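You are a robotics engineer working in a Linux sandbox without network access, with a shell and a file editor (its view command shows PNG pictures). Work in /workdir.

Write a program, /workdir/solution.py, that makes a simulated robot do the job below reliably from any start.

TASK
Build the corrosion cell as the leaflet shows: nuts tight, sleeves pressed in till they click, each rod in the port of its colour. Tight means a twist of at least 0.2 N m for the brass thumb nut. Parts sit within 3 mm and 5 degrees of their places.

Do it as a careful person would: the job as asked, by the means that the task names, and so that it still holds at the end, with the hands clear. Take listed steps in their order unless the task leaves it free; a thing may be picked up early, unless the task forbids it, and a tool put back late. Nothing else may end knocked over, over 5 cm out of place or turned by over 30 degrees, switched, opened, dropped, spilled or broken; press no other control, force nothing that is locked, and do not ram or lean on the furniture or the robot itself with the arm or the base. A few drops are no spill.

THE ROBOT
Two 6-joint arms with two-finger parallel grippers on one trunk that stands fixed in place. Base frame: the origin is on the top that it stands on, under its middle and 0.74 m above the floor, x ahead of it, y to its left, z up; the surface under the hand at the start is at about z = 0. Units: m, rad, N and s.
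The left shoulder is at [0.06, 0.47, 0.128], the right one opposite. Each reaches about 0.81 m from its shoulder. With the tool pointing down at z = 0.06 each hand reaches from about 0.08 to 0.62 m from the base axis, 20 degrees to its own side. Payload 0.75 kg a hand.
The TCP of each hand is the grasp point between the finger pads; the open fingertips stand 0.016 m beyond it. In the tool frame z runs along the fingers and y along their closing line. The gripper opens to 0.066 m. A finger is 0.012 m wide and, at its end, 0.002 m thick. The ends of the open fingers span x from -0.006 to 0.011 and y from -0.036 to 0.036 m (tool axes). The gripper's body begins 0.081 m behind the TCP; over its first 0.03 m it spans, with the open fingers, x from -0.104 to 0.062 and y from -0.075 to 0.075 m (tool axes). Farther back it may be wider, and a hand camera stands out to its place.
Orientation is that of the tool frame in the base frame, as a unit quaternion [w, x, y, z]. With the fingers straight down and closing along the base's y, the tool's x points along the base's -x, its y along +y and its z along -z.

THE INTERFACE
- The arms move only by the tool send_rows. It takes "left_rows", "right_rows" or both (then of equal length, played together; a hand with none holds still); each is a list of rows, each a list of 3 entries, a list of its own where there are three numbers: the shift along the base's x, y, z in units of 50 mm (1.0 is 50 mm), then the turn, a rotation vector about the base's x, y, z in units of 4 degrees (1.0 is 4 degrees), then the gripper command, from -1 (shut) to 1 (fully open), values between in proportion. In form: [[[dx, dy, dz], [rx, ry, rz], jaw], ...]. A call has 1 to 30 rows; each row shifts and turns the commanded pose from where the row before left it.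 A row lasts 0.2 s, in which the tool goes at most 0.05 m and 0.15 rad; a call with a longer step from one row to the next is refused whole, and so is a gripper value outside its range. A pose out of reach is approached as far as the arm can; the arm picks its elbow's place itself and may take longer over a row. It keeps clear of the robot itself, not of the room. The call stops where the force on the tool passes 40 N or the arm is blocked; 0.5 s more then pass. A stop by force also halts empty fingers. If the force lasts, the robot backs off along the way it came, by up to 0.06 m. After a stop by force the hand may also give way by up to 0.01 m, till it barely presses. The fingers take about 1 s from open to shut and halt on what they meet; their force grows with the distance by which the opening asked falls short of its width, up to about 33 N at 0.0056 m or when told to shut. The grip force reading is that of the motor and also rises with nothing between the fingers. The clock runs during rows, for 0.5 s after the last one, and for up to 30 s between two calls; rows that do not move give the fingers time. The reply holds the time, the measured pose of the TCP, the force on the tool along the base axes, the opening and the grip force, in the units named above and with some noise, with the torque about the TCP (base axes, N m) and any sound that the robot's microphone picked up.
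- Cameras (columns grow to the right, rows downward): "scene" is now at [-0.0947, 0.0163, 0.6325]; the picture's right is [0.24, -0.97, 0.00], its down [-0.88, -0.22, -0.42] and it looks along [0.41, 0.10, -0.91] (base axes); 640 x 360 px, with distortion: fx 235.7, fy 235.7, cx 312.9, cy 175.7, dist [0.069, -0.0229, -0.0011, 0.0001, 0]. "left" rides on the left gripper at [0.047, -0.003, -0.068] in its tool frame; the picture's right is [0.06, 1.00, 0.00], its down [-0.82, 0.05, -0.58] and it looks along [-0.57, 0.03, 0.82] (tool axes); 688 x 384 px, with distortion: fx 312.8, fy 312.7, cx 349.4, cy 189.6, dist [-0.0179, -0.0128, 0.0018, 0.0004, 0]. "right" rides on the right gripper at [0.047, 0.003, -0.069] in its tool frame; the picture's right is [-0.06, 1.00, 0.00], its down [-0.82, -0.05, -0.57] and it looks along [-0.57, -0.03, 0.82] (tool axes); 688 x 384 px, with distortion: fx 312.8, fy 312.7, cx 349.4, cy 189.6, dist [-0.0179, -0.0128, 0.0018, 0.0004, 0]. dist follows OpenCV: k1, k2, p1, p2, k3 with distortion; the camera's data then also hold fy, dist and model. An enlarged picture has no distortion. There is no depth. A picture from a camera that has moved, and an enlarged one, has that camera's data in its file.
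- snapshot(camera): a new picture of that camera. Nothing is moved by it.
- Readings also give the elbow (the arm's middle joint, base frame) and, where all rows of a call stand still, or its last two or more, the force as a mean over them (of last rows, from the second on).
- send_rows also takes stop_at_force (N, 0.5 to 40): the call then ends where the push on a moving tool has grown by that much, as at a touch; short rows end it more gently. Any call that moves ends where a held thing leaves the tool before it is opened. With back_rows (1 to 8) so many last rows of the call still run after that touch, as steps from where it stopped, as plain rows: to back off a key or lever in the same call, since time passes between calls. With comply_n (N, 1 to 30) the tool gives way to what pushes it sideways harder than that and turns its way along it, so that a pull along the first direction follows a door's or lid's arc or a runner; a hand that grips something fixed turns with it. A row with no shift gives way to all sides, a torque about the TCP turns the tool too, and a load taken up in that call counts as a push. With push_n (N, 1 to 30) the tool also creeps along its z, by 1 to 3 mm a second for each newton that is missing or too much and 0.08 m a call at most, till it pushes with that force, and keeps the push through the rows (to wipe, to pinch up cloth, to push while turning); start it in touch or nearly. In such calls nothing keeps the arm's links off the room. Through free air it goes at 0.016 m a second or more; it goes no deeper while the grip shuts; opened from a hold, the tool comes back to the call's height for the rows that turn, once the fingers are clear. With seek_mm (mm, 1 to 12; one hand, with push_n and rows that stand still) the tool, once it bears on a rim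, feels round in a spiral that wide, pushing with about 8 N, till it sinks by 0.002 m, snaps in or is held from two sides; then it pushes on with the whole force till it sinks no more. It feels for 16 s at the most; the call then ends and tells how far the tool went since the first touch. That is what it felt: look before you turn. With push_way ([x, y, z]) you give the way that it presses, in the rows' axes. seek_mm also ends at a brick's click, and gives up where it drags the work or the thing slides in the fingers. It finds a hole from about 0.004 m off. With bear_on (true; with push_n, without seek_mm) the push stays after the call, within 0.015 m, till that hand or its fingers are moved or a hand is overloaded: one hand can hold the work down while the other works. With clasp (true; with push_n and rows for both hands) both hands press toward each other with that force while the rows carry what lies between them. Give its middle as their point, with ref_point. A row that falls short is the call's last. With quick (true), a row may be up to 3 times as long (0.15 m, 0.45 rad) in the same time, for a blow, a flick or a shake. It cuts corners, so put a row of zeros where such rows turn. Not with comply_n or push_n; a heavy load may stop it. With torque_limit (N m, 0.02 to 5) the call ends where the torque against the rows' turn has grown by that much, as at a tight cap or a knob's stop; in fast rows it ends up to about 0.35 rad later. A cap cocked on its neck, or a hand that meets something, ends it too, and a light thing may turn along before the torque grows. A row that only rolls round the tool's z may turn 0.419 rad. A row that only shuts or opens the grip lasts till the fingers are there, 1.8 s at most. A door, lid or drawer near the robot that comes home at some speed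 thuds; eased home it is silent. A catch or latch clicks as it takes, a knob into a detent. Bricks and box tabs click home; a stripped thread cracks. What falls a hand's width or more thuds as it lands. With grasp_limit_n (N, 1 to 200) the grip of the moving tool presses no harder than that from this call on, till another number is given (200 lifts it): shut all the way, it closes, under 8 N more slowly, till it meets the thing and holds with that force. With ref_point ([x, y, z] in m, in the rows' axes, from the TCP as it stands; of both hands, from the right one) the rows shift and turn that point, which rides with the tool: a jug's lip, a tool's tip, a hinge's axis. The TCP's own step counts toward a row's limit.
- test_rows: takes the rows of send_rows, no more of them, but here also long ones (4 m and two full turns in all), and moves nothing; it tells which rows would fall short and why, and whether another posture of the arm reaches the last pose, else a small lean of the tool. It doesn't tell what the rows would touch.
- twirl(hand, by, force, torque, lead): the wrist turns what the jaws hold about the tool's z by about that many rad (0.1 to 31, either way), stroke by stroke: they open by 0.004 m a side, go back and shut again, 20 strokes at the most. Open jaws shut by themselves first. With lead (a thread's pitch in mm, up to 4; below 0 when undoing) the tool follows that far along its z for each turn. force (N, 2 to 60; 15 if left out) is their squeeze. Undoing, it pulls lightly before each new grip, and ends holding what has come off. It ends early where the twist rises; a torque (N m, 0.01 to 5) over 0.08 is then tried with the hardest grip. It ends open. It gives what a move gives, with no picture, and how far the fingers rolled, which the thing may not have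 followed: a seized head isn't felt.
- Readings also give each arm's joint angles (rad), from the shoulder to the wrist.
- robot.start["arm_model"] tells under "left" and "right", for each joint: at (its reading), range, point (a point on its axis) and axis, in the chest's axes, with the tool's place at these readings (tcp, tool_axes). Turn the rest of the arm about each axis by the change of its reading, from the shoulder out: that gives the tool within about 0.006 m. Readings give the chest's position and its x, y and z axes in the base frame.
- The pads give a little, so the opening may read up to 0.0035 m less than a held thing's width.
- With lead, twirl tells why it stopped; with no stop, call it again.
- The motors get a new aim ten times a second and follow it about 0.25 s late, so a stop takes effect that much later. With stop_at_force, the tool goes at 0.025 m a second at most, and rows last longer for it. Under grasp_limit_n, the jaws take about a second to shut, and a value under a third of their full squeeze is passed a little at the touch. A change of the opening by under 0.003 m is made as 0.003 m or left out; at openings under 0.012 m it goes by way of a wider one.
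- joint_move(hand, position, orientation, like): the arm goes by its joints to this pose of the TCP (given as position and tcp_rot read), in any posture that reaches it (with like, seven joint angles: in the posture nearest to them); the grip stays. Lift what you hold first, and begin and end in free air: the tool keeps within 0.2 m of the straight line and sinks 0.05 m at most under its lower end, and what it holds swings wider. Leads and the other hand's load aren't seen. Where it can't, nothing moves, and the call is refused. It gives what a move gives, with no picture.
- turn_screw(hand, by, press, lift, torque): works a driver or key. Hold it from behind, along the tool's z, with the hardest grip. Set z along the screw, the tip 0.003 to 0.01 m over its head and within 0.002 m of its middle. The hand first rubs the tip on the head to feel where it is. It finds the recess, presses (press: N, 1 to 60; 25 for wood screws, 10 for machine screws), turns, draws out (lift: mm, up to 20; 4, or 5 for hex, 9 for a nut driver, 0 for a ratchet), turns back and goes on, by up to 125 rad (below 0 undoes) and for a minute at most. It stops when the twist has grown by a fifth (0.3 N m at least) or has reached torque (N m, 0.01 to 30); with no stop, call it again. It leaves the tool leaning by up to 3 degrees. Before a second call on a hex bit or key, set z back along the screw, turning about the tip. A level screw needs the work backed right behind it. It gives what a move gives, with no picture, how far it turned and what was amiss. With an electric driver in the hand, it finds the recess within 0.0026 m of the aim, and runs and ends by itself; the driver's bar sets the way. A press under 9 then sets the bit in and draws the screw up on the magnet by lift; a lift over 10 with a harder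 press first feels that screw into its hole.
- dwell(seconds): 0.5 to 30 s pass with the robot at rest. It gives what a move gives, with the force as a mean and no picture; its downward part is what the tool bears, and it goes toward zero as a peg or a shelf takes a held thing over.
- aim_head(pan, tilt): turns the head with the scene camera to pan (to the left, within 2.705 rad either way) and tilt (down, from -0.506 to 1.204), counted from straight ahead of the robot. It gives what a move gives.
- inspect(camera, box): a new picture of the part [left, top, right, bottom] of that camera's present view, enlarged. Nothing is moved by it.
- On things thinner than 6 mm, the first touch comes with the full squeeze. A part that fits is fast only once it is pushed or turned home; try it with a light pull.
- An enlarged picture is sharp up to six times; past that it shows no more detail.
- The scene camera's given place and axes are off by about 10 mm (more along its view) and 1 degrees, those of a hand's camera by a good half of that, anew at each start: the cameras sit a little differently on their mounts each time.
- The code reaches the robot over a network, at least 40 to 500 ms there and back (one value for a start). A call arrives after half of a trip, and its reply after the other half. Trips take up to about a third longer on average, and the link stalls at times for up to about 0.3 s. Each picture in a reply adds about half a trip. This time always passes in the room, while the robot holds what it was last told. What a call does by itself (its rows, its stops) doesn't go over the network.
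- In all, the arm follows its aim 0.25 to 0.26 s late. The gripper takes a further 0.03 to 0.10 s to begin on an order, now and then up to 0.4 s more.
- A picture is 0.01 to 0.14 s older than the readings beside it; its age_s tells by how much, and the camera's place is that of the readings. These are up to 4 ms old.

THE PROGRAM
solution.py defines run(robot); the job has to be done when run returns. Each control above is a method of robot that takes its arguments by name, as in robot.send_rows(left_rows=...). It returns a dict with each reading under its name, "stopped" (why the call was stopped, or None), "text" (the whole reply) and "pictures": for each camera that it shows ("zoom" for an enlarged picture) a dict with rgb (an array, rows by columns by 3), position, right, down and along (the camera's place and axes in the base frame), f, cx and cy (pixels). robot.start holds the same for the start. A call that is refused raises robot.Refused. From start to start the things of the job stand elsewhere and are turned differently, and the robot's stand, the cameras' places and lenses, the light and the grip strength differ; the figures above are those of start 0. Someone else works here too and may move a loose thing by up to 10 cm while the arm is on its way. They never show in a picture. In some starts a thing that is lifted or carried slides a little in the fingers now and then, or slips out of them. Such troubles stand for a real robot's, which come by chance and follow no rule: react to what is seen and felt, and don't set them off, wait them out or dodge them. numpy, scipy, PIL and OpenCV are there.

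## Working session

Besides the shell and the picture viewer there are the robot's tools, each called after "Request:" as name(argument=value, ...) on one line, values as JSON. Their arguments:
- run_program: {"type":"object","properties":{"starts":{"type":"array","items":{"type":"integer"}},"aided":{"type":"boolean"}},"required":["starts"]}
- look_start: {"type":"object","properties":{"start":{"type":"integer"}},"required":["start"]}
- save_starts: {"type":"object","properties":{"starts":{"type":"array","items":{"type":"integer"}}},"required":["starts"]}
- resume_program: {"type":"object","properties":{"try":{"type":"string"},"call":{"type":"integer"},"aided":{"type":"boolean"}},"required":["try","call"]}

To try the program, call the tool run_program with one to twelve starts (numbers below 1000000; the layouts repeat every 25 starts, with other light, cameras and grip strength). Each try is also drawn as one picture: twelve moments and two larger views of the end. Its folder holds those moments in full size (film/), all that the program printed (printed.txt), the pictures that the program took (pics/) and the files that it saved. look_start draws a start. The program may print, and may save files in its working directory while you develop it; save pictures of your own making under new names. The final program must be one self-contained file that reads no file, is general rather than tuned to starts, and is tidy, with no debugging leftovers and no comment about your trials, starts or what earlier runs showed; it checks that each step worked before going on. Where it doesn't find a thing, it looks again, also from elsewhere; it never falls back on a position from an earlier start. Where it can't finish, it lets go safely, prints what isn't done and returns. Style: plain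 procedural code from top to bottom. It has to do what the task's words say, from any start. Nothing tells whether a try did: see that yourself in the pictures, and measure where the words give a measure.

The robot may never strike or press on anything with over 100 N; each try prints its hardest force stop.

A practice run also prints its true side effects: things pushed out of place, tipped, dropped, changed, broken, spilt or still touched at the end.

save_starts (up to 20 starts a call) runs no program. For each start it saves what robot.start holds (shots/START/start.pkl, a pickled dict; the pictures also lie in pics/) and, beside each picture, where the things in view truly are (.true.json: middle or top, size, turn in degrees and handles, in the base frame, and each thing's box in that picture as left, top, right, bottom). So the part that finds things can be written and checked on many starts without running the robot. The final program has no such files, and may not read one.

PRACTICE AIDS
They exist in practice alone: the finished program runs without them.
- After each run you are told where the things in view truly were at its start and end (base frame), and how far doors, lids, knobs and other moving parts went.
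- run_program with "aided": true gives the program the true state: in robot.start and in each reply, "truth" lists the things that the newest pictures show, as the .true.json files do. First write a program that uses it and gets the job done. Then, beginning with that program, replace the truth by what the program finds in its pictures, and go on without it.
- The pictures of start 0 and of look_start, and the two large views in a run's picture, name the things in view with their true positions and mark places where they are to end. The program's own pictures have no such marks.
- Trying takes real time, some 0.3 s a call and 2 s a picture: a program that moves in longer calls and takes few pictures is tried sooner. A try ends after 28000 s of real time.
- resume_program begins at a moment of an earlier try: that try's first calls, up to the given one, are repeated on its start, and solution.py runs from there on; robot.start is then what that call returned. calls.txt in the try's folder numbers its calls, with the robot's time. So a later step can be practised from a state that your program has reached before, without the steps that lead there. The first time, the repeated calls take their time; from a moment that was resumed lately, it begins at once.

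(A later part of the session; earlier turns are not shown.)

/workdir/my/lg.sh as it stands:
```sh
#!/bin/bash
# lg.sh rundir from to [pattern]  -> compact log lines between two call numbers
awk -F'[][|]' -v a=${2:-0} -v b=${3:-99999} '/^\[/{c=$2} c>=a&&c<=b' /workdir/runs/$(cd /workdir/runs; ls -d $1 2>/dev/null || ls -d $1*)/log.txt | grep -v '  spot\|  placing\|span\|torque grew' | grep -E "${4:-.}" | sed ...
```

Request:
run_program(starts=[64,65,66,67,68,69,75,76,77,78,79,80])

```text
start 64: the program ran to its end; ended at 1509 s after 892 calls; force stops 0; side effects: none; picture: runs/046_start64/film.png
truly, at the start (base frame, m): cell stand middle [0.386, -0.057, 0.06], turned -3.0 degrees; glass jar middle [0.304, 0.111, 0.041], turned -88.0 degrees; orange rim gasket middle [0.203, -0.014, 0.006], turned 89.0 degrees; white cell lid middle [0.199, 0.283, 0.014], turned -65.0 degrees; green specimen rod middle [0.428, -0.34, 0.077], turned -91.0 degrees; purple gas tube middle [0.427, -0.432, 0.068], turned -91.0 degrees; red graphite rod middle [0.429, -0.202, 0.068], turned -91.0 degrees; red graphite rod middle [0.427, -0.386, 0.068], turned -91.0 degrees; blue reference electrode middle [0.428, -0.294, 0.068], turned -91.0 degrees; yellow temperature probe middle [0.429, -0.248, 0.068], turned -91.0 degrees; brass thumb nut middle [0.545, -0.395, 0.008], turned -123.0 degrees; brass thumb nut middle [0.321, -0.262, 0.008], turned 117.0 degrees; brass thumb nut middle [0.33, -0.469, 0.008], turned 35.0 degrees; black port sleeve middle [0.137, -0.37, 0.012], turned -110.0 degrees; black port sleeve middle [0.55, -0.311, 0.012], turned 64.0 degrees; black port sleeve middle [0.432, -0.516, 0.012], turned 101.0 degrees
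truly, at the end (base frame, m): cell stand middle [0.386, -0.058, 0.06], turned -3.0 degrees; glass jar middle [0.387, -0.057, 0.05], turned -96.0 degrees; white cell lid middle [0.386, -0.057, 0.108], turned -4.0 degrees; green specimen rod middle [0.387, -0.057, 0.101], turned -124.0 degrees; purple gas tube middle [0.388, -0.025, 0.092], turned -15.0 degrees; red graphite rod middle [0.418, -0.049, 0.092], turned 6.0 degrees; red graphite rod middle [0.355, -0.045, 0.092], turned -14.0 degrees; blue reference electrode middle [0.365, -0.083, 0.092], turned -61.0 degrees; yellow temperature probe middle [0.404, -0.085, 0.092], turned -90.0 degrees; brass thumb nut middle [0.437, -0.098, 0.111], turned -160.0 degrees; brass thumb nut middle [0.39, 0.007, 0.111], turned 126.0 degrees; brass thumb nut middle [0.331, -0.092, 0.111], turned 71.0 degrees; black port sleeve middle [0.418, -0.049, 0.107], turned 99.0 degrees; black port sleeve middle [0.386, -0.057, 0.125], turned -112.0 degrees; black port sleeve middle [0.356, -0.045, 0.107], turned -34.0 degrees; black port sleeve middle [0.365, -0.083, 0.107], turned -146.0 degrees
Trouble: the jar is not where it was
Trouble: the right hand does not get to its place
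The cell is built.
calls 892 clock 1508 real 2522

start 65: the program ran to its end; ended at 1638 s after 888 calls; force stops 0; side effects: none; picture: runs/046_start65/film.png
truly, at the start (base frame, m): cell stand middle [0.33, -0.05, 0.06], turned -90.0 degrees; glass jar middle [0.123, -0.102, 0.041], turned 75.0 degrees; orange rim gasket middle [0.343, 0.138, 0.006], turned -153.0 degrees; white cell lid middle [0.386, 0.414, 0.014], turned 152.0 degrees; green specimen rod middle [0.43, -0.323, 0.077], turned -90.0 degrees; purple gas tube middle [0.43, -0.415, 0.068], turned -90.0 degrees; red graphite rod middle [0.43, -0.185, 0.068], turned -90.0 degrees; red graphite rod middle [0.43, -0.369, 0.068], turned -90.0 degrees; blue reference electrode middle [0.43, -0.277, 0.068], turned -90.0 degrees; yellow temperature probe middle [0.43, -0.231, 0.068], turned -90.0 degrees; brass thumb nut middle [0.23, -0.417, 0.008], turned -2.0 degrees; brass thumb nut middle [0.443, -0.098, 0.008], turned 106.0 degrees; brass thumb nut middle [0.287, -0.177, 0.008], turned 54.0 degrees; black port sleeve middle [0.187, 0.051, 0.012], turned -78.0 degrees; black port sleeve middle [0.334, -0.248, 0.012], turned -8.0 degrees; black port sleeve middle [0.238, -0.183, 0.012], turned -142.0 degrees
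truly, at the end (base frame, m): cell stand middle [0.33, -0.05, 0.06], turned -90.0 degrees; glass jar middle [0.331, -0.051, 0.05], turned 31.0 degrees; orange rim gasket middle [0.331, -0.05, 0.088], turned -104.0 degrees; white cell lid middle [0.33, -0.05, 0.108], turned -90.0 degrees; green specimen rod middle [0.33, -0.049, 0.101], turned -115.0 degrees; purple gas tube middle [0.363, -0.05, 0.092], turned -90.0 degrees; red graphite rod middle [0.34, -0.018, 0.092], turned -105.0 degrees; red graphite rod middle [0.34, -0.081, 0.092], turned 75.0 degrees; blue reference electrode middle [0.303, -0.03, 0.092], turned -125.0 degrees; yellow temperature probe middle [0.304, -0.069, 0.092], turned -145.0 degrees; brass thumb nut middle [0.293, -0.103, 0.111], turned -9.0 degrees; brass thumb nut middle [0.395, -0.049, 0.111], turned -18.0 degrees; brass thumb nut middle [0.293, 0.003, 0.111], turned 29.0 degrees; black port sleeve middle [0.33, -0.05, 0.125], turned -108.0 degrees; black port sleeve middle [0.303, -0.069, 0.107], turned -88.0 degrees; black port sleeve middle [0.363, -0.049, 0.107], turned 148.0 degrees
The cell is built.
calls 888 clock 1638 real 2730

start 66: the program ran to its end; ended at 1535 s after 886 calls; force stops 0; side effects: none; picture: runs/046_start66/film.png
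truly, at the start (base frame, m): cell stand middle [0.347, -0.042, 0.06], turned -94.0 degrees; glass jar middle [0.422, 0.265, 0.041], turned -3.0 degrees; orange rim gasket middle [0.344, 0.14, 0.006], turned -92.0 degrees; white cell lid middle [0.114, 0.176, 0.014], turned 172.0 degrees; green specimen rod middle [0.414, -0.341, 0.077], turned -95.0 degrees; purple gas tube middle [0.406, -0.433, 0.068], turned -95.0 degrees; red graphite rod middle [0.427, -0.204, 0.068], turned -95.0 degrees; red graphite rod middle [0.41, -0.387, 0.068], turned -95.0 degrees; blue reference electrode middle [0.418, -0.296, 0.068], turned -95.0 degrees; yellow temperature probe middle [0.423, -0.25, 0.068], turned -95.0 degrees; brass thumb nut middle [0.524, -0.355, 0.008], turned 70.0 degrees; brass thumb nut middle [0.336, -0.195, 0.008], turned -166.0 degrees; brass thumb nut middle [0.287, -0.342, 0.008], turned 85.0 degrees; black port sleeve middle [0.206, -0.435, 0.012], turned 27.0 degrees; black port sleeve middle [0.252, -0.271, 0.012], turned -108.0 degrees; black port sleeve middle [0.177, -0.134, 0.012], turned 6.0 degrees
truly, at the end (base frame, m): cell stand middle [0.349, -0.042, 0.06], turned -94.0 degrees; glass jar middle [0.349, -0.042, 0.05], turned -9.0 degrees; orange rim gasket middle [0.348, -0.041, 0.088], turned -166.0 degrees; white cell lid middle [0.349, -0.042, 0.108], turned -93.0 degrees; green specimen rod middle [0.35, -0.042, 0.101], turned -116.0 degrees; purple gas tube middle [0.382, -0.045, 0.092], turned -89.0 degrees; red graphite rod middle [0.361, -0.012, 0.092], turned -102.0 degrees; red graphite rod middle [0.358, -0.074, 0.092], turned 58.0 degrees; blue reference electrode middle [0.324, -0.021, 0.092], turned -119.0 degrees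; yellow temperature probe middle [0.322, -0.06, 0.092], turned -139.0 degrees; brass thumb nut middle [0.308, -0.093, 0.111], turned 57.0 degrees; brass thumb nut middle [0.316, 0.013, 0.111], turned -148.0 degrees; brass thumb nut middle [0.414, -0.047, 0.111], turned 91.0 degrees; black port sleeve middle [0.322, -0.06, 0.107], turned 73.0 degrees; black port sleeve middle [0.361, -0.012, 0.107], turned -91.0 degrees; black port sleeve middle [0.358, -0.074, 0.107], turned 2.0 degrees
The cell is built.
calls 886 clock 1535 real 2724

start 67: the program ran to its end; ended at 1680 s after 886 calls; force stops 0; side effects: none; picture: runs/046_start67/film.png
truly, at the start (base frame, m): cell stand middle [0.173, -0.002, 0.06], turned 74.0 degrees; glass jar middle [0.17, 0.181, 0.041], turned -76.0 degrees; orange rim gasket middle [0.329, 0.195, 0.006], turned -87.0 degrees; white cell lid middle [0.262, 0.371, 0.014], turned 69.0 degrees; green specimen rod middle [0.384, -0.3, 0.077], turned -93.0 degrees; purple gas tube middle [0.379, -0.392, 0.068], turned -93.0 degrees; red graphite rod middle [0.392, -0.162, 0.068], turned -93.0 degrees; red graphite rod middle [0.382, -0.346, 0.068], turned -93.0 degrees; blue reference electrode middle [0.387, -0.254, 0.068], turned -93.0 degrees; yellow temperature probe middle [0.389, -0.208, 0.068], turned -93.0 degrees; brass thumb nut middle [0.3, -0.18, 0.008], turned 155.0 degrees; brass thumb nut middle [0.308, -0.473, 0.008], turned -113.0 degrees; brass thumb nut middle [0.322, -0.321, 0.008], turned -89.0 degrees; black port sleeve middle [0.206, -0.232, 0.012], turned -75.0 degrees; black port sleeve middle [0.355, 0.005, 0.012], turned 11.0 degrees; black port sleeve middle [0.317, -0.084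, 0.012], turned -123.0 degrees
truly, at the end (base frame, m): cell stand middle [0.173, -0.002, 0.06], turned 73.0 degrees; glass jar middle [0.174, -0.002, 0.05], turned -1.0 degrees; orange rim gasket middle [0.174, -0.003, 0.088], turned -118.0 degrees; white cell lid middle [0.174, -0.002, 0.108], turned 73.0 degrees; green specimen rod middle [0.174, -0.002, 0.101], turned -96.0 degrees; purple gas tube middle [0.142, 0.007, 0.092], turned -118.0 degrees; red graphite rod middle [0.172, 0.03, 0.092], turned -92.0 degrees; red graphite rod middle [0.155, -0.029, 0.092], turned 65.0 degrees; blue reference electrode middle [0.193, -0.029, 0.092], turned 5.0 degrees; yellow temperature probe middle [0.205, 0.008, 0.092], turned -16.0 degrees; brass thumb nut middle [0.111, 0.016, 0.111], turned 3.0 degrees; brass thumb nut middle [0.224, 0.038, 0.111], turned 64.0 degrees; brass thumb nut middle [0.194, -0.064, 0.111], turned 155.0 degrees; black port sleeve middle [0.155, -0.03, 0.107], turned -58.0 degrees; black port sleeve middle [0.173, 0.031, 0.107], turned 28.0 degrees; black port sleeve middle [0.142, 0.007, 0.107], turned 10.0 degrees
The cell is built.
calls 886 clock 1680 real 2719

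start 68: the program ran to its end; ended at 1624 s after 861 calls; force stops 0; side effects: none; picture: runs/046_start68/film.png
truly, at the start (base frame, m): cell stand middle [0.268, 0.009, 0.06], turned -86.0 degrees; glass jar middle [0.237, 0.174, 0.041], turned -69.0 degrees; orange rim gasket middle [0.375, 0.165, 0.006], turned -90.0 degrees; white cell lid middle [0.35, 0.397, 0.014], turned -84.0 degrees; green specimen rod middle [0.38, -0.273, 0.077], turned -90.0 degrees; purple gas tube middle [0.38, -0.365, 0.068], turned -90.0 degrees; red graphite rod middle [0.38, -0.135, 0.068], turned -90.0 degrees; red graphite rod middle [0.38, -0.319, 0.068], turned -90.0 degrees; blue reference electrode middle [0.38, -0.227, 0.068], turned -90.0 degrees; yellow temperature probe middle [0.38, -0.181, 0.068], turned -90.0 degrees; brass thumb nut middle [0.514, -0.238, 0.008], turned -142.0 degrees; brass thumb nut middle [0.164, -0.335, 0.008], turned 123.0 degrees; brass thumb nut middle [0.208, -0.408, 0.008], turned 101.0 degrees; black port sleeve middle [0.131, -0.151, 0.012], turned -30.0 degrees; black port sleeve middle [0.585, -0.323, 0.012], turned -136.0 degrees; black port sleeve middle [0.107, 0.022, 0.012], turned 112.0 degrees
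truly, at the end (base frame, m): cell stand middle [0.269, 0.009, 0.06], turned -86.0 degrees; glass jar middle [0.268, 0.01, 0.05], turned -40.0 degrees; white cell lid middle [0.269, 0.01, 0.108], turned -86.0 degrees; green specimen rod middle [0.269, 0.01, 0.101], turned -105.0 degrees; purple gas tube middle [0.302, 0.012, 0.092], turned -96.0 degrees; red graphite rod middle [0.281, -0.021, 0.092], turned -91.0 degrees; red graphite rod middle [0.277, 0.041, 0.092], turned -105.0 degrees; blue reference electrode middle [0.241, 0.027, 0.092], turned -122.0 degrees; yellow temperature probe middle [0.244, -0.011, 0.092], turned -150.0 degrees; brass thumb nut middle [0.228, 0.06, 0.111], turned 160.0 degrees; brass thumb nut middle [0.333, 0.014, 0.111], turned -83.0 degrees; brass thumb nut middle [0.235, -0.046, 0.111], turned 91.0 degrees; black port sleeve middle [0.244, -0.011, 0.107], turned -53.0 degrees; black port sleeve middle [0.241, 0.027, 0.107], turned 179.0 degrees; black port sleeve middle [0.277, 0.042, 0.107], turned -18.0 degrees; black port sleeve middle [0.302, 0.012, 0.107], turned 147.0 degrees
Trouble: the lid is not where it was
The cell is built.
calls 861 clock 1624 real 2610

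start 69: the program ran to its end; ended at 718 s after 334 calls; force stops 0; side effects: none; picture: runs/046_start69/film.png
truly, at the start (base frame, m): cell stand middle [0.298, 0.0, 0.06], turned -91.0 degrees; glass jar middle [0.11, 0.171, 0.041], turned -2.0 degrees; orange rim gasket middle [0.37, 0.168, 0.006], turned -95.0 degrees; white cell lid middle [0.255, 0.347, 0.014], turned -168.0 degrees; green specimen rod middle [0.365, -0.283, 0.077], turned -91.0 degrees; purple gas tube middle [0.364, -0.375, 0.068], turned -91.0 degrees; red graphite rod middle [0.367, -0.145, 0.068], turned -91.0 degrees; red graphite rod middle [0.365, -0.329, 0.068], turned -91.0 degrees; blue reference electrode middle [0.366, -0.237, 0.068], turned -91.0 degrees; yellow temperature probe middle [0.367, -0.191, 0.068], turned -91.0 degrees; brass thumb nut middle [0.177, -0.122, 0.008], turned -66.0 degrees; brass thumb nut middle [0.183, -0.344, 0.008], turned 8.0 degrees; brass thumb nut middle [0.182, -0.071, 0.008], turned 17.0 degrees; black port sleeve middle [0.221, 0.111, 0.012], turned 126.0 degrees; black port sleeve middle [0.439, -0.347, 0.012], turned 154.0 degrees; black port sleeve middle [0.132, -0.061, 0.012], turned -13.0 degrees
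truly, at the end (base frame, m): cell stand middle [0.305, 0.006, 0.06], turned -85.0 degrees; glass jar middle [0.304, 0.006, 0.05], turned 33.0 degrees; white cell lid middle [0.304, 0.007, 0.108], turned -85.0 degrees; green specimen rod middle [0.365, -0.283, 0.077], turned -91.0 degrees; purple gas tube middle [0.364, -0.375, 0.068], turned -91.0 degrees; red graphite rod middle [0.367, -0.145, 0.068], turned -91.0 degrees; red graphite rod middle [0.365, -0.329, 0.068], turned -91.0 degrees; blue reference electrode middle [0.366, -0.237, 0.068], turned -91.0 degrees; yellow temperature probe middle [0.367, -0.191, 0.068], turned -91.0 degrees; brass thumb nut middle [0.369, 0.012, 0.118], turned -58.0 degrees; brass thumb nut middle [0.272, -0.05, 0.119], turned 38.0 degrees; brass thumb nut middle [0.263, 0.056, 0.119], turned 147.0 degrees; black port sleeve middle [0.221, 0.111, 0.012], turned 126.0 degrees; black port sleeve middle [0.439, -0.347, 0.012], turned 154.0 degrees; black port sleeve middle [0.132, -0.061, 0.012], turned -13.0 degrees; black port sleeve middle [0.26, -0.327, 0.012], turned 128.0 degrees
Trouble: the fingers lost a nut
Trouble: the lid is not where it was
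Trouble: a pose is out of the right arm's reach
Stopped: a step failed 3 times
Not done: nut not fast, nut not fast, nut not fast, sleeve not in place, sleeve not in place, sleeve not in place, sleeve not in place, sleeve not in place, sleeve not in place, green rod not in place, red rod not in place, red rod not in place, yellow rod not in place, blue rod not in place, purple rod not in place
calls 334 clock 718 real 1219

start 75: the program ran to its end; ended at 1672 s after 887 calls; force stops 0; side effects: none; picture: runs/046_start75/film.png
truly, at the start (base frame, m): cell stand middle [0.163, -0.066, 0.06], turned -65.0 degrees; glass jar middle [0.121, 0.155, 0.041], turned -83.0 degrees; orange rim gasket middle [0.361, 0.117, 0.006], turned -66.0 degrees; white cell lid middle [0.322, 0.402, 0.014], turned -25.0 degrees; green specimen rod middle [0.38, -0.273, 0.077], turned -90.0 degrees; purple gas tube middle [0.38, -0.365, 0.068], turned -90.0 degrees; red graphite rod middle [0.38, -0.135, 0.068], turned -90.0 degrees; red graphite rod middle [0.38, -0.319, 0.068], turned -90.0 degrees; blue reference electrode middle [0.38, -0.227, 0.068], turned -90.0 degrees; yellow temperature probe middle [0.38, -0.181, 0.068], turned -90.0 degrees; brass thumb nut middle [0.26, -0.205, 0.008], turned -141.0 degrees; brass thumb nut middle [0.178, -0.325, 0.008], turned -135.0 degrees; brass thumb nut middle [0.278, -0.297, 0.008], turned -71.0 degrees; black port sleeve middle [0.234, -0.438, 0.012], turned -91.0 degrees; black port sleeve middle [0.202, -0.208, 0.012], turned -50.0 degrees; black port sleeve middle [0.059, -0.3, 0.012], turned 75.0 degrees
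truly, at the end (base frame, m): cell stand middle [0.163, -0.065, 0.06], turned -66.0 degrees; glass jar middle [0.163, -0.064, 0.05], turned -25.0 degrees; white cell lid middle [0.163, -0.064, 0.108], turned -66.0 degrees; green specimen rod middle [0.163, -0.064, 0.101], turned -90.0 degrees; purple gas tube middle [0.193, -0.051, 0.092], turned 70.0 degrees; red graphite rod middle [0.185, -0.089, 0.092], turned -71.0 degrees; red graphite rod middle [0.16, -0.031, 0.092], turned -85.0 degrees; blue reference electrode middle [0.131, -0.058, 0.092], turned -140.0 degrees; yellow temperature probe middle [0.147, -0.093, 0.092], turned -118.0 degrees; brass thumb nut middle [0.222, -0.038, 0.111], turned -144.0 degrees; brass thumb nut middle [0.107, -0.032, 0.111], turned -102.0 degrees; brass thumb nut middle [0.151, -0.129, 0.111], turned -61.0 degrees; black port sleeve middle [0.193, -0.051, 0.107], turned -43.0 degrees; black port sleeve middle [0.147, -0.093, 0.107], turned 71.0 degrees; black port sleeve middle [0.185, -0.089, 0.107], turned 90.0 degrees; black port sleeve middle [0.16, -0.032, 0.107], turned -10.0 degrees
Trouble: the left arm was stopped on its way: stopped in row 6 (left hand): the held thing left the tool; the commanded pose is now the measured one
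Trouble: the sleeve is not where it was
The cell is built.
calls 887 clock 1672 real 2675

start 76: the program ran to its end; ended at 1815 s after 839 calls; force stops 0; side effects: none; picture: runs/046_start76/film.png
truly, at the start (base frame, m): cell stand middle [0.174, -0.001, 0.06], turned -103.0 degrees; glass jar middle [0.088, 0.167, 0.041], turned -83.0 degrees; orange rim gasket middle [0.25, 0.191, 0.006], turned -68.0 degrees; white cell lid middle [0.233, 0.389, 0.014], turned 152.0 degrees; green specimen rod middle [0.293, -0.315, 0.077], turned -86.0 degrees; purple gas tube middle [0.299, -0.407, 0.068], turned -86.0 degrees; red graphite rod middle [0.285, -0.177, 0.068], turned -86.0 degrees; red graphite rod middle [0.296, -0.361, 0.068], turned -86.0 degrees; blue reference electrode middle [0.29, -0.269, 0.068], turned -86.0 degrees; yellow temperature probe middle [0.287, -0.223, 0.068], turned -86.0 degrees; brass thumb nut middle [0.062, -0.158, 0.008], turned -109.0 degrees; brass thumb nut middle [0.225, -0.471, 0.008], turned -143.0 degrees; brass thumb nut middle [0.128, -0.179, 0.008], turned 120.0 degrees; black port sleeve middle [0.109, -0.322, 0.012], turned 56.0 degrees; black port sleeve middle [0.316, -0.041, 0.012], turned -126.0 degrees; black port sleeve middle [0.152, -0.13, 0.012], turned -1.0 degrees
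truly, at the end (base frame, m): cell stand middle [0.175, -0.002, 0.06], turned -103.0 degrees; glass jar middle [0.175, -0.001, 0.05], turned -43.0 degrees; orange rim gasket middle [0.175, -0.001, 0.088], turned -122.0 degrees; white cell lid middle [0.175, -0.002, 0.108], turned -104.0 degrees; green specimen rod middle [0.175, -0.002, 0.101], turned -90.0 degrees; purple gas tube middle [0.207, -0.01, 0.092], turned 61.0 degrees; red graphite rod middle [0.192, 0.026, 0.092], turned -119.0 degrees; red graphite rod middle [0.177, -0.034, 0.092], turned 65.0 degrees; blue reference electrode middle [0.154, 0.024, 0.092], turned -136.0 degrees; yellow temperature probe middle [0.145, -0.014, 0.092], turned -160.0 degrees; brass thumb nut middle [0.15, 0.059, 0.111], turned -144.0 degrees; brass thumb nut middle [0.126, -0.045, 0.111], turned -65.0 degrees; brass thumb nut middle [0.238, -0.016, 0.111], turned -22.0 degrees; black port sleeve middle [0.175, -0.002, 0.125], turned 62.0 degrees; black port sleeve middle [0.192, 0.026, 0.107], turned -1.0 degrees; black port sleeve middle [0.177, -0.035, 0.107], turned 6.0 degrees
The cell is built.
calls 839 clock 1815 real 2820

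start 77: the program ran to its end; ended at 1548 s after 846 calls; force stops 0; side effects: none; picture: runs/046_start77/film.png
truly, at the start (base frame, m): cell stand middle [0.326, -0.06, 0.06], turned -88.0 degrees; glass jar middle [0.158, -0.043, 0.041], turned -8.0 degrees; orange rim gasket middle [0.406, 0.137, 0.006], turned -106.0 degrees; white cell lid middle [0.314, 0.32, 0.014], turned -18.0 degrees; green specimen rod middle [0.409, -0.318, 0.077], turned -94.0 degrees; purple gas tube middle [0.403, -0.41, 0.068], turned -94.0 degrees; red graphite rod middle [0.419, -0.181, 0.068], turned -94.0 degrees; red graphite rod middle [0.406, -0.364, 0.068], turned -94.0 degrees; blue reference electrode middle [0.412, -0.273, 0.068], turned -94.0 degrees; yellow temperature probe middle [0.416, -0.227, 0.068], turned -94.0 degrees; brass thumb nut middle [0.188, -0.137, 0.008], turned 78.0 degrees; brass thumb nut middle [0.139, -0.234, 0.008], turned -49.0 degrees; brass thumb nut middle [0.28, -0.341, 0.008], turned -164.0 degrees; black port sleeve middle [0.448, -0.062, 0.012], turned -96.0 degrees; black port sleeve middle [0.273, -0.182, 0.012], turned 177.0 degrees; black port sleeve middle [0.487, -0.466, 0.012], turned -170.0 degrees
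truly, at the end (base frame, m): cell stand middle [0.327, -0.06, 0.06], turned -88.0 degrees; glass jar middle [0.327, -0.059, 0.05], turned -57.0 degrees; white cell lid middle [0.327, -0.059, 0.108], turned -88.0 degrees; green specimen rod middle [0.327, -0.059, 0.101], turned -107.0 degrees; purple gas tube middle [0.36, -0.058, 0.092], turned -112.0 degrees; red graphite rod middle [0.336, -0.028, 0.092], turned -102.0 degrees; red graphite rod middle [0.338, -0.09, 0.092], turned 68.0 degrees; blue reference electrode middle [0.299, -0.041, 0.092], turned -127.0 degrees; yellow temperature probe middle [0.301, -0.08, 0.092], turned -137.0 degrees; brass thumb nut middle [0.287, -0.008, 0.111], turned -44.0 degrees; brass thumb nut middle [0.392, -0.057, 0.111], turned -83.0 degrees; brass thumb nut middle [0.291, -0.114, 0.111], turned -159.0 degrees; black port sleeve middle [0.327, -0.059, 0.125], turned -179.0 degrees; black port sleeve middle [0.3, -0.041, 0.107], turned -98.0 degrees; black port sleeve middle [0.36, -0.058, 0.107], turned -146.0 degrees; black port sleeve middle [0.336, -0.028, 0.107], turned -96.0 degrees
Trouble: the sleeve is not where it was
The cell is built.
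calls 846 clock 1548 real 2540

start 78: the program ran to its end; ended at 1549 s after 828 calls; force stops 0; side effects: none; picture: runs/046_start78/film.png
truly, at the start (base frame, m): cell stand middle [0.201, 0.011, 0.06], turned 84.0 degrees; glass jar middle [0.195, 0.169, 0.041], turned -81.0 degrees; orange rim gasket middle [0.365, 0.076, 0.006], turned 80.0 degrees; white cell lid middle [0.446, 0.364, 0.014], turned 111.0 degrees; green specimen rod middle [0.357, -0.321, 0.077], turned -92.0 degrees; purple gas tube middle [0.354, -0.413, 0.068], turned -92.0 degrees; red graphite rod middle [0.36, -0.183, 0.068], turned -92.0 degrees; red graphite rod middle [0.355, -0.367, 0.068], turned -92.0 degrees; blue reference electrode middle [0.358, -0.275, 0.068], turned -92.0 degrees; yellow temperature probe middle [0.359, -0.229, 0.068], turned -92.0 degrees; brass thumb nut middle [0.054, -0.152, 0.008], turned -156.0 degrees; brass thumb nut middle [0.241, -0.142, 0.008], turned -91.0 degrees; brass thumb nut middle [0.424, -0.313, 0.008], turned -32.0 degrees; black port sleeve middle [0.366, -0.116, 0.012], turned -125.0 degrees; black port sleeve middle [0.119, -0.283, 0.012], turned 152.0 degrees; black port sleeve middle [0.184, -0.309, 0.012], turned 141.0 degrees
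truly, at the end (base frame, m): cell stand middle [0.201, 0.011, 0.06], turned 83.0 degrees; glass jar middle [0.2, 0.011, 0.05], turned -171.0 degrees; orange rim gasket middle [0.2, 0.011, 0.088], turned 14.0 degrees; white cell lid middle [0.2, 0.01, 0.108], turned 83.0 degrees; green specimen rod middle [0.201, 0.011, 0.101], turned -91.0 degrees; purple gas tube middle [0.168, 0.015, 0.092], turned -112.0 degrees; red graphite rod middle [0.187, -0.019, 0.092], turned -102.0 degrees; red graphite rod middle [0.194, 0.043, 0.092], turned -97.0 degrees; blue reference electrode middle [0.225, -0.012, 0.092], turned 4.0 degrees; yellow temperature probe middle [0.229, 0.027, 0.092], turned -156.0 degrees; brass thumb nut middle [0.136, 0.019, 0.111], turned 176.0 degrees; brass thumb nut middle [0.231, -0.046, 0.111], turned -77.0 degrees; brass thumb nut middle [0.244, 0.059, 0.111], turned 165.0 degrees; black port sleeve middle [0.168, 0.014, 0.107], turned -150.0 degrees; black port sleeve middle [0.194, 0.043, 0.107], turned -148.0 degrees; black port sleeve middle [0.229, 0.027, 0.107], turned 156.0 degrees
The cell is built.
calls 828 clock 1549 real 2563

start 79: the program ran to its end; ended at 1542 s after 870 calls; force stops 0; side effects: none; picture: runs/046_start79/film.png
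truly, at the start (base frame, m): cell stand middle [0.242, -0.028, 0.06], turned -92.0 degrees; glass jar middle [0.167, 0.173, 0.041], turned -104.0 degrees; orange rim gasket middle [0.354, 0.146, 0.006], turned -102.0 degrees; white cell lid middle [0.286, 0.358, 0.014], turned 43.0 degrees; green specimen rod middle [0.388, -0.201, 0.077], turned -89.0 degrees; purple gas tube middle [0.389, -0.293, 0.068], turned -89.0 degrees; red graphite rod middle [0.385, -0.063, 0.068], turned -89.0 degrees; red graphite rod middle [0.389, -0.247, 0.068], turned -89.0 degrees; blue reference electrode middle [0.387, -0.155, 0.068], turned -89.0 degrees; yellow temperature probe middle [0.386, -0.109, 0.068], turned -89.0 degrees; brass thumb nut middle [0.309, -0.186, 0.008], turned -150.0 degrees; brass thumb nut middle [0.378, -0.375, 0.008], turned 164.0 degrees; brass thumb nut middle [0.168, -0.333, 0.008], turned 53.0 degrees; black port sleeve middle [0.126, -0.077, 0.012], turned 99.0 degrees; black port sleeve middle [0.393, -0.506, 0.012], turned -110.0 degrees; black port sleeve middle [0.547, -0.245, 0.012], turned 79.0 degrees
truly, at the end (base frame, m): cell stand middle [0.242, -0.029, 0.06], turned -92.0 degrees; glass jar middle [0.242, -0.028, 0.05], turned -77.0 degrees; orange rim gasket middle [0.243, -0.028, 0.088], turned -163.0 degrees; white cell lid middle [0.242, -0.029, 0.108], turned -92.0 degrees; green specimen rod middle [0.242, -0.028, 0.101], turned -107.0 degrees; purple gas tube middle [0.274, -0.03, 0.092], turned 30.0 degrees; red graphite rod middle [0.251, -0.06, 0.092], turned -96.0 degrees; red graphite rod middle [0.253, 0.002, 0.092], turned -106.0 degrees; blue reference electrode middle [0.216, -0.009, 0.092], turned -142.0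 degrees; yellow temperature probe middle [0.215, -0.047, 0.092], turned -146.0 degrees; brass thumb nut middle [0.206, 0.025, 0.111], turned 129.0 degrees; brass thumb nut middle [0.203, -0.081, 0.111], turned -176.0 degrees; brass thumb nut middle [0.307, -0.031, 0.111], turned -28.0 degrees; black port sleeve middle [0.215, -0.047, 0.107], turned 127.0 degrees; black port sleeve middle [0.275, -0.03, 0.107], turned -72.0 degrees; black port sleeve middle [0.242, -0.029, 0.125], turned 142.0 degrees
Trouble: the lid is not where it was
The cell is built.
calls 870 clock 1542 real 2612

start 80: the program ran to its end; ended at 1525 s after 835 calls; force stops 0; side effects: none; picture: runs/046_start80/film.png
truly, at the start (base frame, m): cell stand middle [0.157, 0.018, 0.06], turned -106.0 degrees; glass jar middle [0.395, 0.381, 0.041], turned -134.0 degrees; orange rim gasket middle [0.349, 0.078, 0.006], turned 78.0 degrees; white cell lid middle [0.208, 0.265, 0.014], turned -79.0 degrees; green specimen rod middle [0.391, -0.258, 0.077], turned -91.0 degrees; purple gas tube middle [0.39, -0.35, 0.068], turned -91.0 degrees; red graphite rod middle [0.393, -0.12, 0.068], turned -91.0 degrees; red graphite rod middle [0.39, -0.304, 0.068], turned -91.0 degrees; blue reference electrode middle [0.392, -0.212, 0.068], turned -91.0 degrees; yellow temperature probe middle [0.392, -0.166, 0.068], turned -91.0 degrees; brass thumb nut middle [0.455, -0.451, 0.008], turned -9.0 degrees; brass thumb nut middle [0.128, -0.119, 0.008], turned 106.0 degrees; brass thumb nut middle [0.352, -0.421, 0.008], turned 6.0 degrees; black port sleeve middle [0.318, -0.029, 0.012], turned -155.0 degrees; black port sleeve middle [0.303, -0.373, 0.012], turned -134.0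 degrees; black port sleeve middle [0.282, -0.094, 0.012], turned -172.0 degrees
truly, at the end (base frame, m): cell stand middle [0.157, 0.018, 0.06], turned -106.0 degrees; glass jar middle [0.157, 0.018, 0.05], turned -178.0 degrees; orange rim gasket middle [0.158, 0.017, 0.088], turned 97.0 degrees; white cell lid middle [0.156, 0.018, 0.108], turned -106.0 degrees; green specimen rod middle [0.156, 0.018, 0.101], turned -87.0 degrees; purple gas tube middle [0.188, 0.009, 0.092], turned 27.0 degrees; red graphite rod middle [0.175, 0.045, 0.092], turned -127.0 degrees; red graphite rod middle [0.157, -0.015, 0.092], turned -104.0 degrees; blue reference electrode middle [0.136, 0.044, 0.092], turned -12.0 degrees; yellow temperature probe middle [0.125, 0.007, 0.092], turned -162.0 degrees; brass thumb nut middle [0.106, -0.023, 0.111], turned 78.0 degrees; brass thumb nut middle [0.136, 0.08, 0.111], turned 79.0 degrees; brass thumb nut middle [0.219, 0.0, 0.111], turned 153.0 degrees; black port sleeve middle [0.156, 0.018, 0.125], turned -106.0 degrees; black port sleeve middle [0.157, -0.015, 0.107], turned -26.0 degrees; black port sleeve middle [0.125, 0.007, 0.107], turned 148.0 degrees
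The cell is built.
calls 835 clock 1525 real 2569
```

```bash
cd /workdir; W=260 my/lg.sh 046_start69 205 340 | head -90; tail -1 my/t67.out
```

```text
208 closed in (-0.4 0.7 -0.9 | 0 0.1 0.1)
209 measure nut #52 (182.2 -67.4 -0.1 | 0 0 -0.0) 0.79 
210 closed 0.0258 32.6
212 load nut #53 0.80 [ 0.91 0.86 0.42 0.12 1.94 -0. ] (182.3 -68.2 40.3 | -1.9 -0.2 0.1) 
214 load nut #54 0.74 [ 0.03 0. -0.05 -0. -0.02 -0. ] (261.4 58.1 154.4 | 0.1 -0.1 124.6) 
215 measure lid #55 (297.3 5.2 94.0 | 0 0.1 -0.5) 0.98 
218 load nut #56 0.71 [ 0.01 0.02 0.03 -0.01 -0.02 -0. ] (259.4 59.6 126.9 | -0.3 0.8 124.5) 
218 line_up [-1.13 0.93] 6.9 [-0.72 -2.86 9.09 -1.26 -3.74 -0.8 ]
220 line_up [-0.88 1.4 ] 5.8 [-0.49 -5.94 7.55 0.3 -0.65 -1.87]
222 line_up [-0.09 -0.65] 4.9 [-0.65 1.59 -1.94 -0.3 -0.41 -1.98]
224 line_up [0.07 0.66] 7.3 [ 0.78 -0.5 -6.44 -0.06 9.44 -0.44]
225 dipped to -7.9 of -8.5 [ 0.67 0.69 -7.87] [-3.4 8.4 -4.2]
225 lowered to 8.1 [0.67 0.69 8.13] drift [0.34 0.34 0. ]
229 measure lid #57 (297.4 5.2 93.8 | 0 0.1 -0.5) 0.99 
230 measure nut #58 (260.7 58.4 111.2 | 0 0.1 124.5) 0.74 
230 seated nut [ 0.2 -0.3 -0.12]
230 STEP install_next ['nut'] 
230 PLAN nut right [40. 0.] 2.035452805066733 0
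233 any way [(85, 0.83, 0, 0), (84, 0.84, 0, 0), (84, 0.83, 0, 0), (64, 0.76, 8, 2), (63, 0.74, 10, 1)]
233 lie nut #59 [ 185.79 -341.52 0. ] (185.9 -341.5 0.1 | -0.2 0.1 0.0) tilt 0 evidence 85 share 0.83 
234 measure nut #60 (185.7 -341.6 0.4 | 0 0 0.0) 0.84 
237 closed in (-0.2 0 0 | 0.1 0.2 0.4)
238 measure nut #61 (185.9 -341.8 0.2 | 0 0.0 0.0) 0.80 
239 closed 0.0258 33.3
241 load nut #62 0.87 [-0.2 0.27 0.57 -0.03 -1.35 0. ] (187.0 -342.2 40.1 | -1.2 -1.1 -0.5) 
243 load nut #63 0.82 [-0.03 0. 0.04 0.01 0. 0. ] (257.6 -48.5 157.7 | -0.1 -0.3 24.7) 
244 measure lid #64 (297.5 4.8 93.2 | 0 0.0 -0.7) 0.98 
247 load nut #65 0.84 [ 0.02 -0. -0.03 0. -0.03 -0. ] (260.0 -48.7 128.1 | -0.5 -1.0 24.2) 
247 line_up [ 0.46 -0.04] 8.8 [-0.66 -1.52 -0.38 -0.59 -0.33 1.8 ]
249 line_up [ 0.44 -0.55] 4.0 [-1.29 -1.65 6.03 -0.14 -5.51 1.46]
251 line_up [ 0.26 -0.77] 5.2 [-0.96 -0.53 0.12 -0.56 2.48 2.38]
253 line_up [-0.02 0.24] 4.7 [ 0.36 0.9 -0.47 -0.21 -0.39 -2.07]
254 dipped to -9.6 of -8.5 [ 0.52 0.59 -9.63] [-1.8 -1.8 -2.6]
254 lowered to 6.4 [0.52 0.59 6.37] drift [ 0.27 -0.47 0. ]
258 measure lid #66 (297.4 4.7 93.4 | 0 0.0 -0.6) 0.98 
259 measure nut #67 (259.7 -48.8 110.7 | 0 0 24.4) 0.85 
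259 seated nut [ 0.16 -0.71 -0.16]
259 STEP run_down [] 
259 UPRIGHT nut right 57.463957250258154 6.0 2.1313012483519356
261 measure lid #68 (297.6 4.9 93.7 | 0.2 0 -0.5) 0.98 
267 closed in (-1.4 1.3 0.1 | -0.2 0.1 -0.1)
271 regrip [-0.12 -0.93 -9.64] 0.0265 12.1
272 turned 5.19 of 5.20 {} lag 12.2 torque 0.09 [-1.4 -3.1 -0.4] [ 4. -7.87 -10.32]
272 TROUBLE the fingers lost a nut File "solution.py", line 2237, in turn_nut
274 STEP run_down [] 
274 UPRIGHT nut right 57.46270116103664 4.5 2.1882826383714313
276 measure lid #69 (303.4 10.8 93.6 | 0.1 0 -3.7) 0.38 
276 TROUBLE the lid is not where it was File "solution.py", line 1404, in locate
279 STEP run_down [] 
290 scene view #70
290 searching ['stand', 'jar', 'gasket', 'lid', 'nut', 'nut', 'nut'] [[0.37, 0.02], [0.26, 0.06], [0.27, -0.05], [0.39, -0.07], [0.33, 0.07], [0.33, -0.01]]
292 search view [368.16 17.32 117.47] #71
293 any way [(0, 0.0, 0, 15), (0, 0.0, 0, 15), (0, 0.0, 0, 15), (0, 0.0, 180, 15), (0, 0.0, 180, 15)]
293 lie nut #72 [390. 10. 15.4] (388.4 10.0 15.4 | 0 0.0 0.0) tilt 0 evidence 0 share 0.00 
294 any way [(0, 0.0, 0, 42), (0, 0.0, 0, 42), (0, 0.0, 0, 42), (0, 0.0, 180, 42), (0, 0.0, 180, 42)]
294 lie nut #73 [276. -40. 42.] (262.4 -43.2 42.0 | 0 0.0 0.0) tilt 0 evidence 0 share 0.00 
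295 any way [(0, 0.0, 0, 42), (0, 0.0, 0, 42), (0, 0.0, 0, 42), (0, 0.0, 180, 42), (0, 0.0, 180, 42)]
295 lie nut #74 [380. 22. 42.] (378.4 22.0 42.0 | 0 0.0 0.0) tilt 0 evidence 0 share 0.00 
296 any way [(37, 0.74, 1, 109), (37, 0.73, 1, 109), (36, 0.71, 1, 110), (5, 0.52, 14, 106), (2, 0.49, 13, 106)]
296 lie nut #75 [370. 14. 104.] (368.9 16.1 109.1 | -0.4 0.7 -0.0) tilt 1 evidence 37 share 0.74 
297 any way [(34, 0.75, 1, 109), (27, 0.71, 1, 109), (-7, 0.5, 180, 106), (-9, 0.47, 16, 105), (-12, 0.41, 88, 104)]
297 lie nut #76 [270. -52. 104.] (271.8 -47.8 108.7 | -0.3 0.8 0.0) tilt 1 evidence 34 share 0.75 
298 any way [(14, 0.6, 180, 101), (13, 0.59, 180, 101), (12, 0.6, 180, 101), (7, 0.5, 146, 104), (1, 0.46, 0, 105)]
298 lie nut #77 [278. -4. 104.] (279.2 -6.7 116.0 | 0 0.1 -156.9) tilt 180 evidence 14 share 0.60 
299 any way [(-33, 0.32, 148, 104), (-33, 0.31, 28, 103), (-42, 0.18, 31, 104), (-44, 0.16, 27, 104), (-45, 0.16, 151, 103)]
299 lie nut #78 [254. -22. 104.] (268.7 -32.1 124.0 | -18.0 24.0 119.8) tilt 148 evidence -33 share 0.32 
300 any way [(-52, 0.16, 23, 105), (-55, 0.15, 156, 104), (-55, 0.12, 23, 104), (-58, 0.13, 149, 103), (-58, 0.13, 25, 104)]
300 lie nut #79 [302. -46. 104.] (292.8 -42.6 108.0 | -1.0 22.3 90.2) tilt 23 evidence -52 share 0.16 
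301 any way [(-27, 0.35, 28, 102), (-30, 0.31, 24, 104), (-30, 0.35, 28, 103), (-36, 0.27, 89, 104), (-37, 0.25, 88, 105)]
301 lie nut #80 [358. 44. 104.] (362.2 35.7 106.1 | 2.5 -26.8 -89.4) tilt 28 evidence -27 share 0.35 
302 any way [(-42, 0.27, 95, 103), (-51, 0.28, 86, 104), (-52, 0.13, 30, 104), (-52, 0.17, 28, 104), (-52, 0.17, 155, 104)]
302 lie nut #81 [358. -14. 104.] (348.4 -5.0 116.9 | 45.5 34.5 36.8) tilt 95 evidence -42 share 0.27 
304 search view [261.2 60.42 118.5 ] #82
305 any way [(0, 0.0, 0, 15), (0, 0.0, 0, 15), (0, 0.0, 0, 15), (0, 0.0, 180, 15), (0, 0.0, 180, 15)]
305 lie nut #83 [276. 28. 15.4] (262.4 24.8 15.4 | 0 0.0 0.0) tilt 0 evidence 0 share 0.00 
306 any way [(0, 0.0, 0, 15), (0, 0.0, 0, 15), (0, 0.0, 0, 15), (0, 0.0, 90, 15), (0, 0.0, 90, 15)]
306 lie nut #84 [246. 14. 15.4] (247.6 14.0 15.4 | 0 0.0 0.0) tilt 0 evidence 0 share 0.00 
307 any way [(0, 0.0, 180, 15), (0, 0.0, 90, 15), (0, 0.0, 90, 15), (0, 0.0, 25, 15), (0, 0.0, 155, 15)]
307 lie nut #85 [294. 56. 15.4] (280.4 52.8 30.4 | 0 0.0 0.0) tilt 180 evidence 0 share 0.00 
308 any way [(0, 0.0, 0, 42), (0, 0.0, 0, 42), (0, 0.0, 0, 42), (0, 0.0, 180, 42), (0, 0.0, 180, 42)]
308 lie nut #86 [272. 38. 42.] (258.4 34.8 42.0 | 0 0.0 0.0) tilt 0 evidence 0 share 0.00 
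309 any way [(0, 0.0, 0, 42), (0, 0.0, 0, 42), (0, 0.0, 0, 42), (0, 0.0, 180, 42), (0, 0.0, 180, 42)]
309 lie nut #87 [290. -40. 42.] (276.4 -43.2 42.0 | 0 0.0 0.0) tilt 0 evidence 0 share 0.00 
310 any way [(6, 0.59, 91, 42), (3, 0.54, 89, 42), (-2, 0.53, 89, 42), (-3, 0.55, 91, 42), (-7, 0.48, 90, 42)]
310 lie nut #88 [246. 20. 42.] (225.7 16.5 55.1 | 57.0 6.0 6.1) tilt 91 evidence 6 share 0.59 
311 any way [(48, 0.69, 21, 107), (43, 0.66, 21, 104), (40, 0.77, 1, 111), (40, 0.76, 1, 110), (39, 0.77, 1, 110)]
311 lie nut #89 [262. 56. 104.] (265.2 54.9 109.9 | -12.9 15.8 134.6) tilt 21 evidence 48 share 0.69 
312 any way [(49, 0.74, 0, 110), (45, 0.72, 1, 110), (43, 0.78, 1, 112), (41, 0.66, 7, 108), (41, 0.64, 7, 106)]
312 lie nut #90 [272. -50. 104.] (271.5 -46.6 110.4 | -0.2 0.3 0.0) tilt 0 evidence 49 share 0.74 
313 any way [(41, 0.69, 1, 110), (40, 0.74, 1, 110), (31, 0.6, 7, 107), (14, 0.54, 9, 105), (-9, 0.44, 13, 106)]
Counter({0: 200, None: 13, 2: 3})
```

```bash
cd /workdir && grep -h "fingers " runs/046_*/log.txt | grep -v TROUBLE | cut -c1-150; W=230 my/lg.sh 046_start64 0 2000 | grep -B9 -A3 "does not get to"
```

```text
[23|46|119] fingers right 0.85 [np.float64(20.139999999999997), np.float64(65.64)] [-0.28 -2.2  -0.41 -1.74 12.65 -3.61]
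[43|84|204] fingers left 0.88 [np.float64(19.439999999999998), np.float64(65.64)] [-1.9   2.3   3.81 -6.02 14.68 -2.72]
[23|54|171] fingers right 0.96 [np.float64(20.240000000000002), np.float64(65.54)] [-0.67  1.87 14.43  1.54 10.28 -6.3 ]
[43|94|244] fingers left 0.85 [np.float64(19.64), np.float64(65.34)] [-0.41  1.08 -2.33  6.96  7.51 -1.95]
[24|52|194] fingers right 0.82 [np.float64(20.04), np.float64(65.64)] [12.65 -3.75 -4.73 -2.09  7.42 -6.71]
[44|92|261] fingers left 0.74 [np.float64(20.240000000000002), np.float64(65.64)] [-2.18 -4.85 -7.02 -1.65 13.69 10.35]
[24|56|199] fingers right 0.93 [np.float64(20.139999999999997), np.float64(65.34)] [-2.78 -1.86  9.29  8.17 -0.41 -4.08]
[44|99|275] fingers left 0.88 [np.float64(19.34), np.float64(65.64)] [-6.51  3.33  3.42  3.56 12.76 -1.1 ]
[23|48|124] fingers right 0.91 [np.float64(19.34), np.float64(65.84)] [-1.23  0.75  6.24 -4.87 11.11 -3.78]
[43|89|211] fingers left 0.85 [np.float64(19.64), np.float64(65.54)] [-10.17  -2.98   2.85  -2.72   0.55   5.94]
[23|56|184] fingers right 0.86 [np.float64(19.54), np.float64(65.84)] [0.92 1.97 3.53 0.1  9.79 2.73]
[43|98|253] fingers left 0.86 [np.float64(19.54), np.float64(65.84)] [-6.24 -0.82  1.75 -0.75  6.47 -7.85]
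[22|50|184] fingers right 0.90 [np.float64(19.54), np.float64(65.84)] [ -0.45 -10.34   4.23  -9.91   2.23   3.46]
[42|94|262] fingers left 0.82 [np.float64(19.439999999999998), np.float64(65.84)] [ 2.25 -0.23 -4.29  1.07 12.28 -5.2 ]
[23|62|218] fingers right 0.83 [np.float64(19.64), np.float64(65.84)] [ 3.39 -5.02 -3.78  8.84 15.45 -0.43]
[43|109|295] fingers left 0.81 [np.float64(19.64), np.float64(65.84)] [ 3.88 -1.67 -2.62  8.    8.96  0.15]
[23|50|187] fingers right 0.80 [np.float64(19.54), np.float64(65.74000000000001)] [  4.86   7.71  -4.19 -10.21   4.23  -6.07]
[43|91|255] fingers left 0.72 [np.float64(19.54), np.float64(65.74000000000001)] [ 12.27  -5.37 -13.18   8.21   8.1   -1.47]
[24|52|190] fingers right 0.78 [np.float64(20.240000000000002), np.float64(65.84)] [ 7.49 -4.59 -7.78  5.67  7.82 -4.37]
[44|94|261] fingers left 0.86 [np.float64(20.04), np.float64(65.54)] [ 0.07  1.05  1.77 -7.9  12.25  4.  ]
[24|55|202] fingers right 0.80 [np.float64(20.34), np.float64(65.54)] [-1.64  0.49 -5.24 -2.5   2.87  2.4 ]
[44|96|274] fingers left 0.84 [np.float64(19.64), np.float64(65.84)] [ 4.53 -4.1   0.11  2.88  2.95  1.4 ]
[23|51|143] fingers right 0.86 [np.float64(20.139999999999997), np.float64(65.64)] [-1.66 -0.6   3.45  0.39  7.19 -3.86]
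[43|94|229] fingers left 0.80 [np.float64(20.240000000000002), np.float64(65.74000000000001)] [ 6.88  2.88 -8.16  3.13  6.53 -5.08]
566 any way [(93, 0.97, 0, 0), (84, 0.97, 8, 1), (83, 0.98, 9, 1), (82, 0.97, 8, 1), (77, 0.97, 0, 0)]
566 lie sleeve #94 [ 142.62 -379.43 0. ] (137.4 -375.0 -0.1 | -0.1 -0.2 -0.0) tilt 0 evidence 93 share 0.97 
567 measure sleeve #95 (137.5 -374.9 -0.2 | 0 -0.1 0.0) 0.96 
569 > send_rows F [0.4, 0.5, 4.9] w 0.035 | right hand out of reach, approached as far as the arm can: row 4 (row 4: the arm would meet the robot's body; short by 0.006 m and 0 rad)
570 > send_rows F [0.5, 1.1, 4.4] w 0.035 | right hand out of reach, approached as far as the arm can: row 1 (row 1: the arm would meet the robot's body; short by 0.011 m and 0.017 rad)
571 > send_rows F [-0.5, 1.6, 3.5] w 0.035 | right hand out of reach, approached as far as the arm can: row 1 (row 1: the arm would meet the robot's body; short by 0.01 m and 0.017 rad)
572 > send_rows F [-0.2, 1.0, 3.2] w 0.035 | right hand out of reach, approached as far as the arm can: row 1 (row 1: the arm would meet the robot's body; short by 0.01 m and 0.017 rad)
573 > send_rows F [-0.4, 0.5, 3.8] w 0.035 | right hand out of reach, approached as far as the arm can: row 1 (row 1: the arm would meet the robot's body; short by 0.011 m and 0 rad)
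573 closed in (0.5 -0.2 -7.0 | 0.2 -0.1 0.0)
573 TROUBLE the right hand does not get to its place File "solution.py", line 1549, in close_in
575 STEP install_next ['sleeve'] 
575 PLAN sleeve right [ 50. -15.] 5.040055531987386 0
579 any way [(90, 0.93, 0, 0), (89, 0.93, 0, 0), (78, 0.93, 11, 1), (77, 0.95, 11, 1), (77, 0.93, 10, 1)]
```

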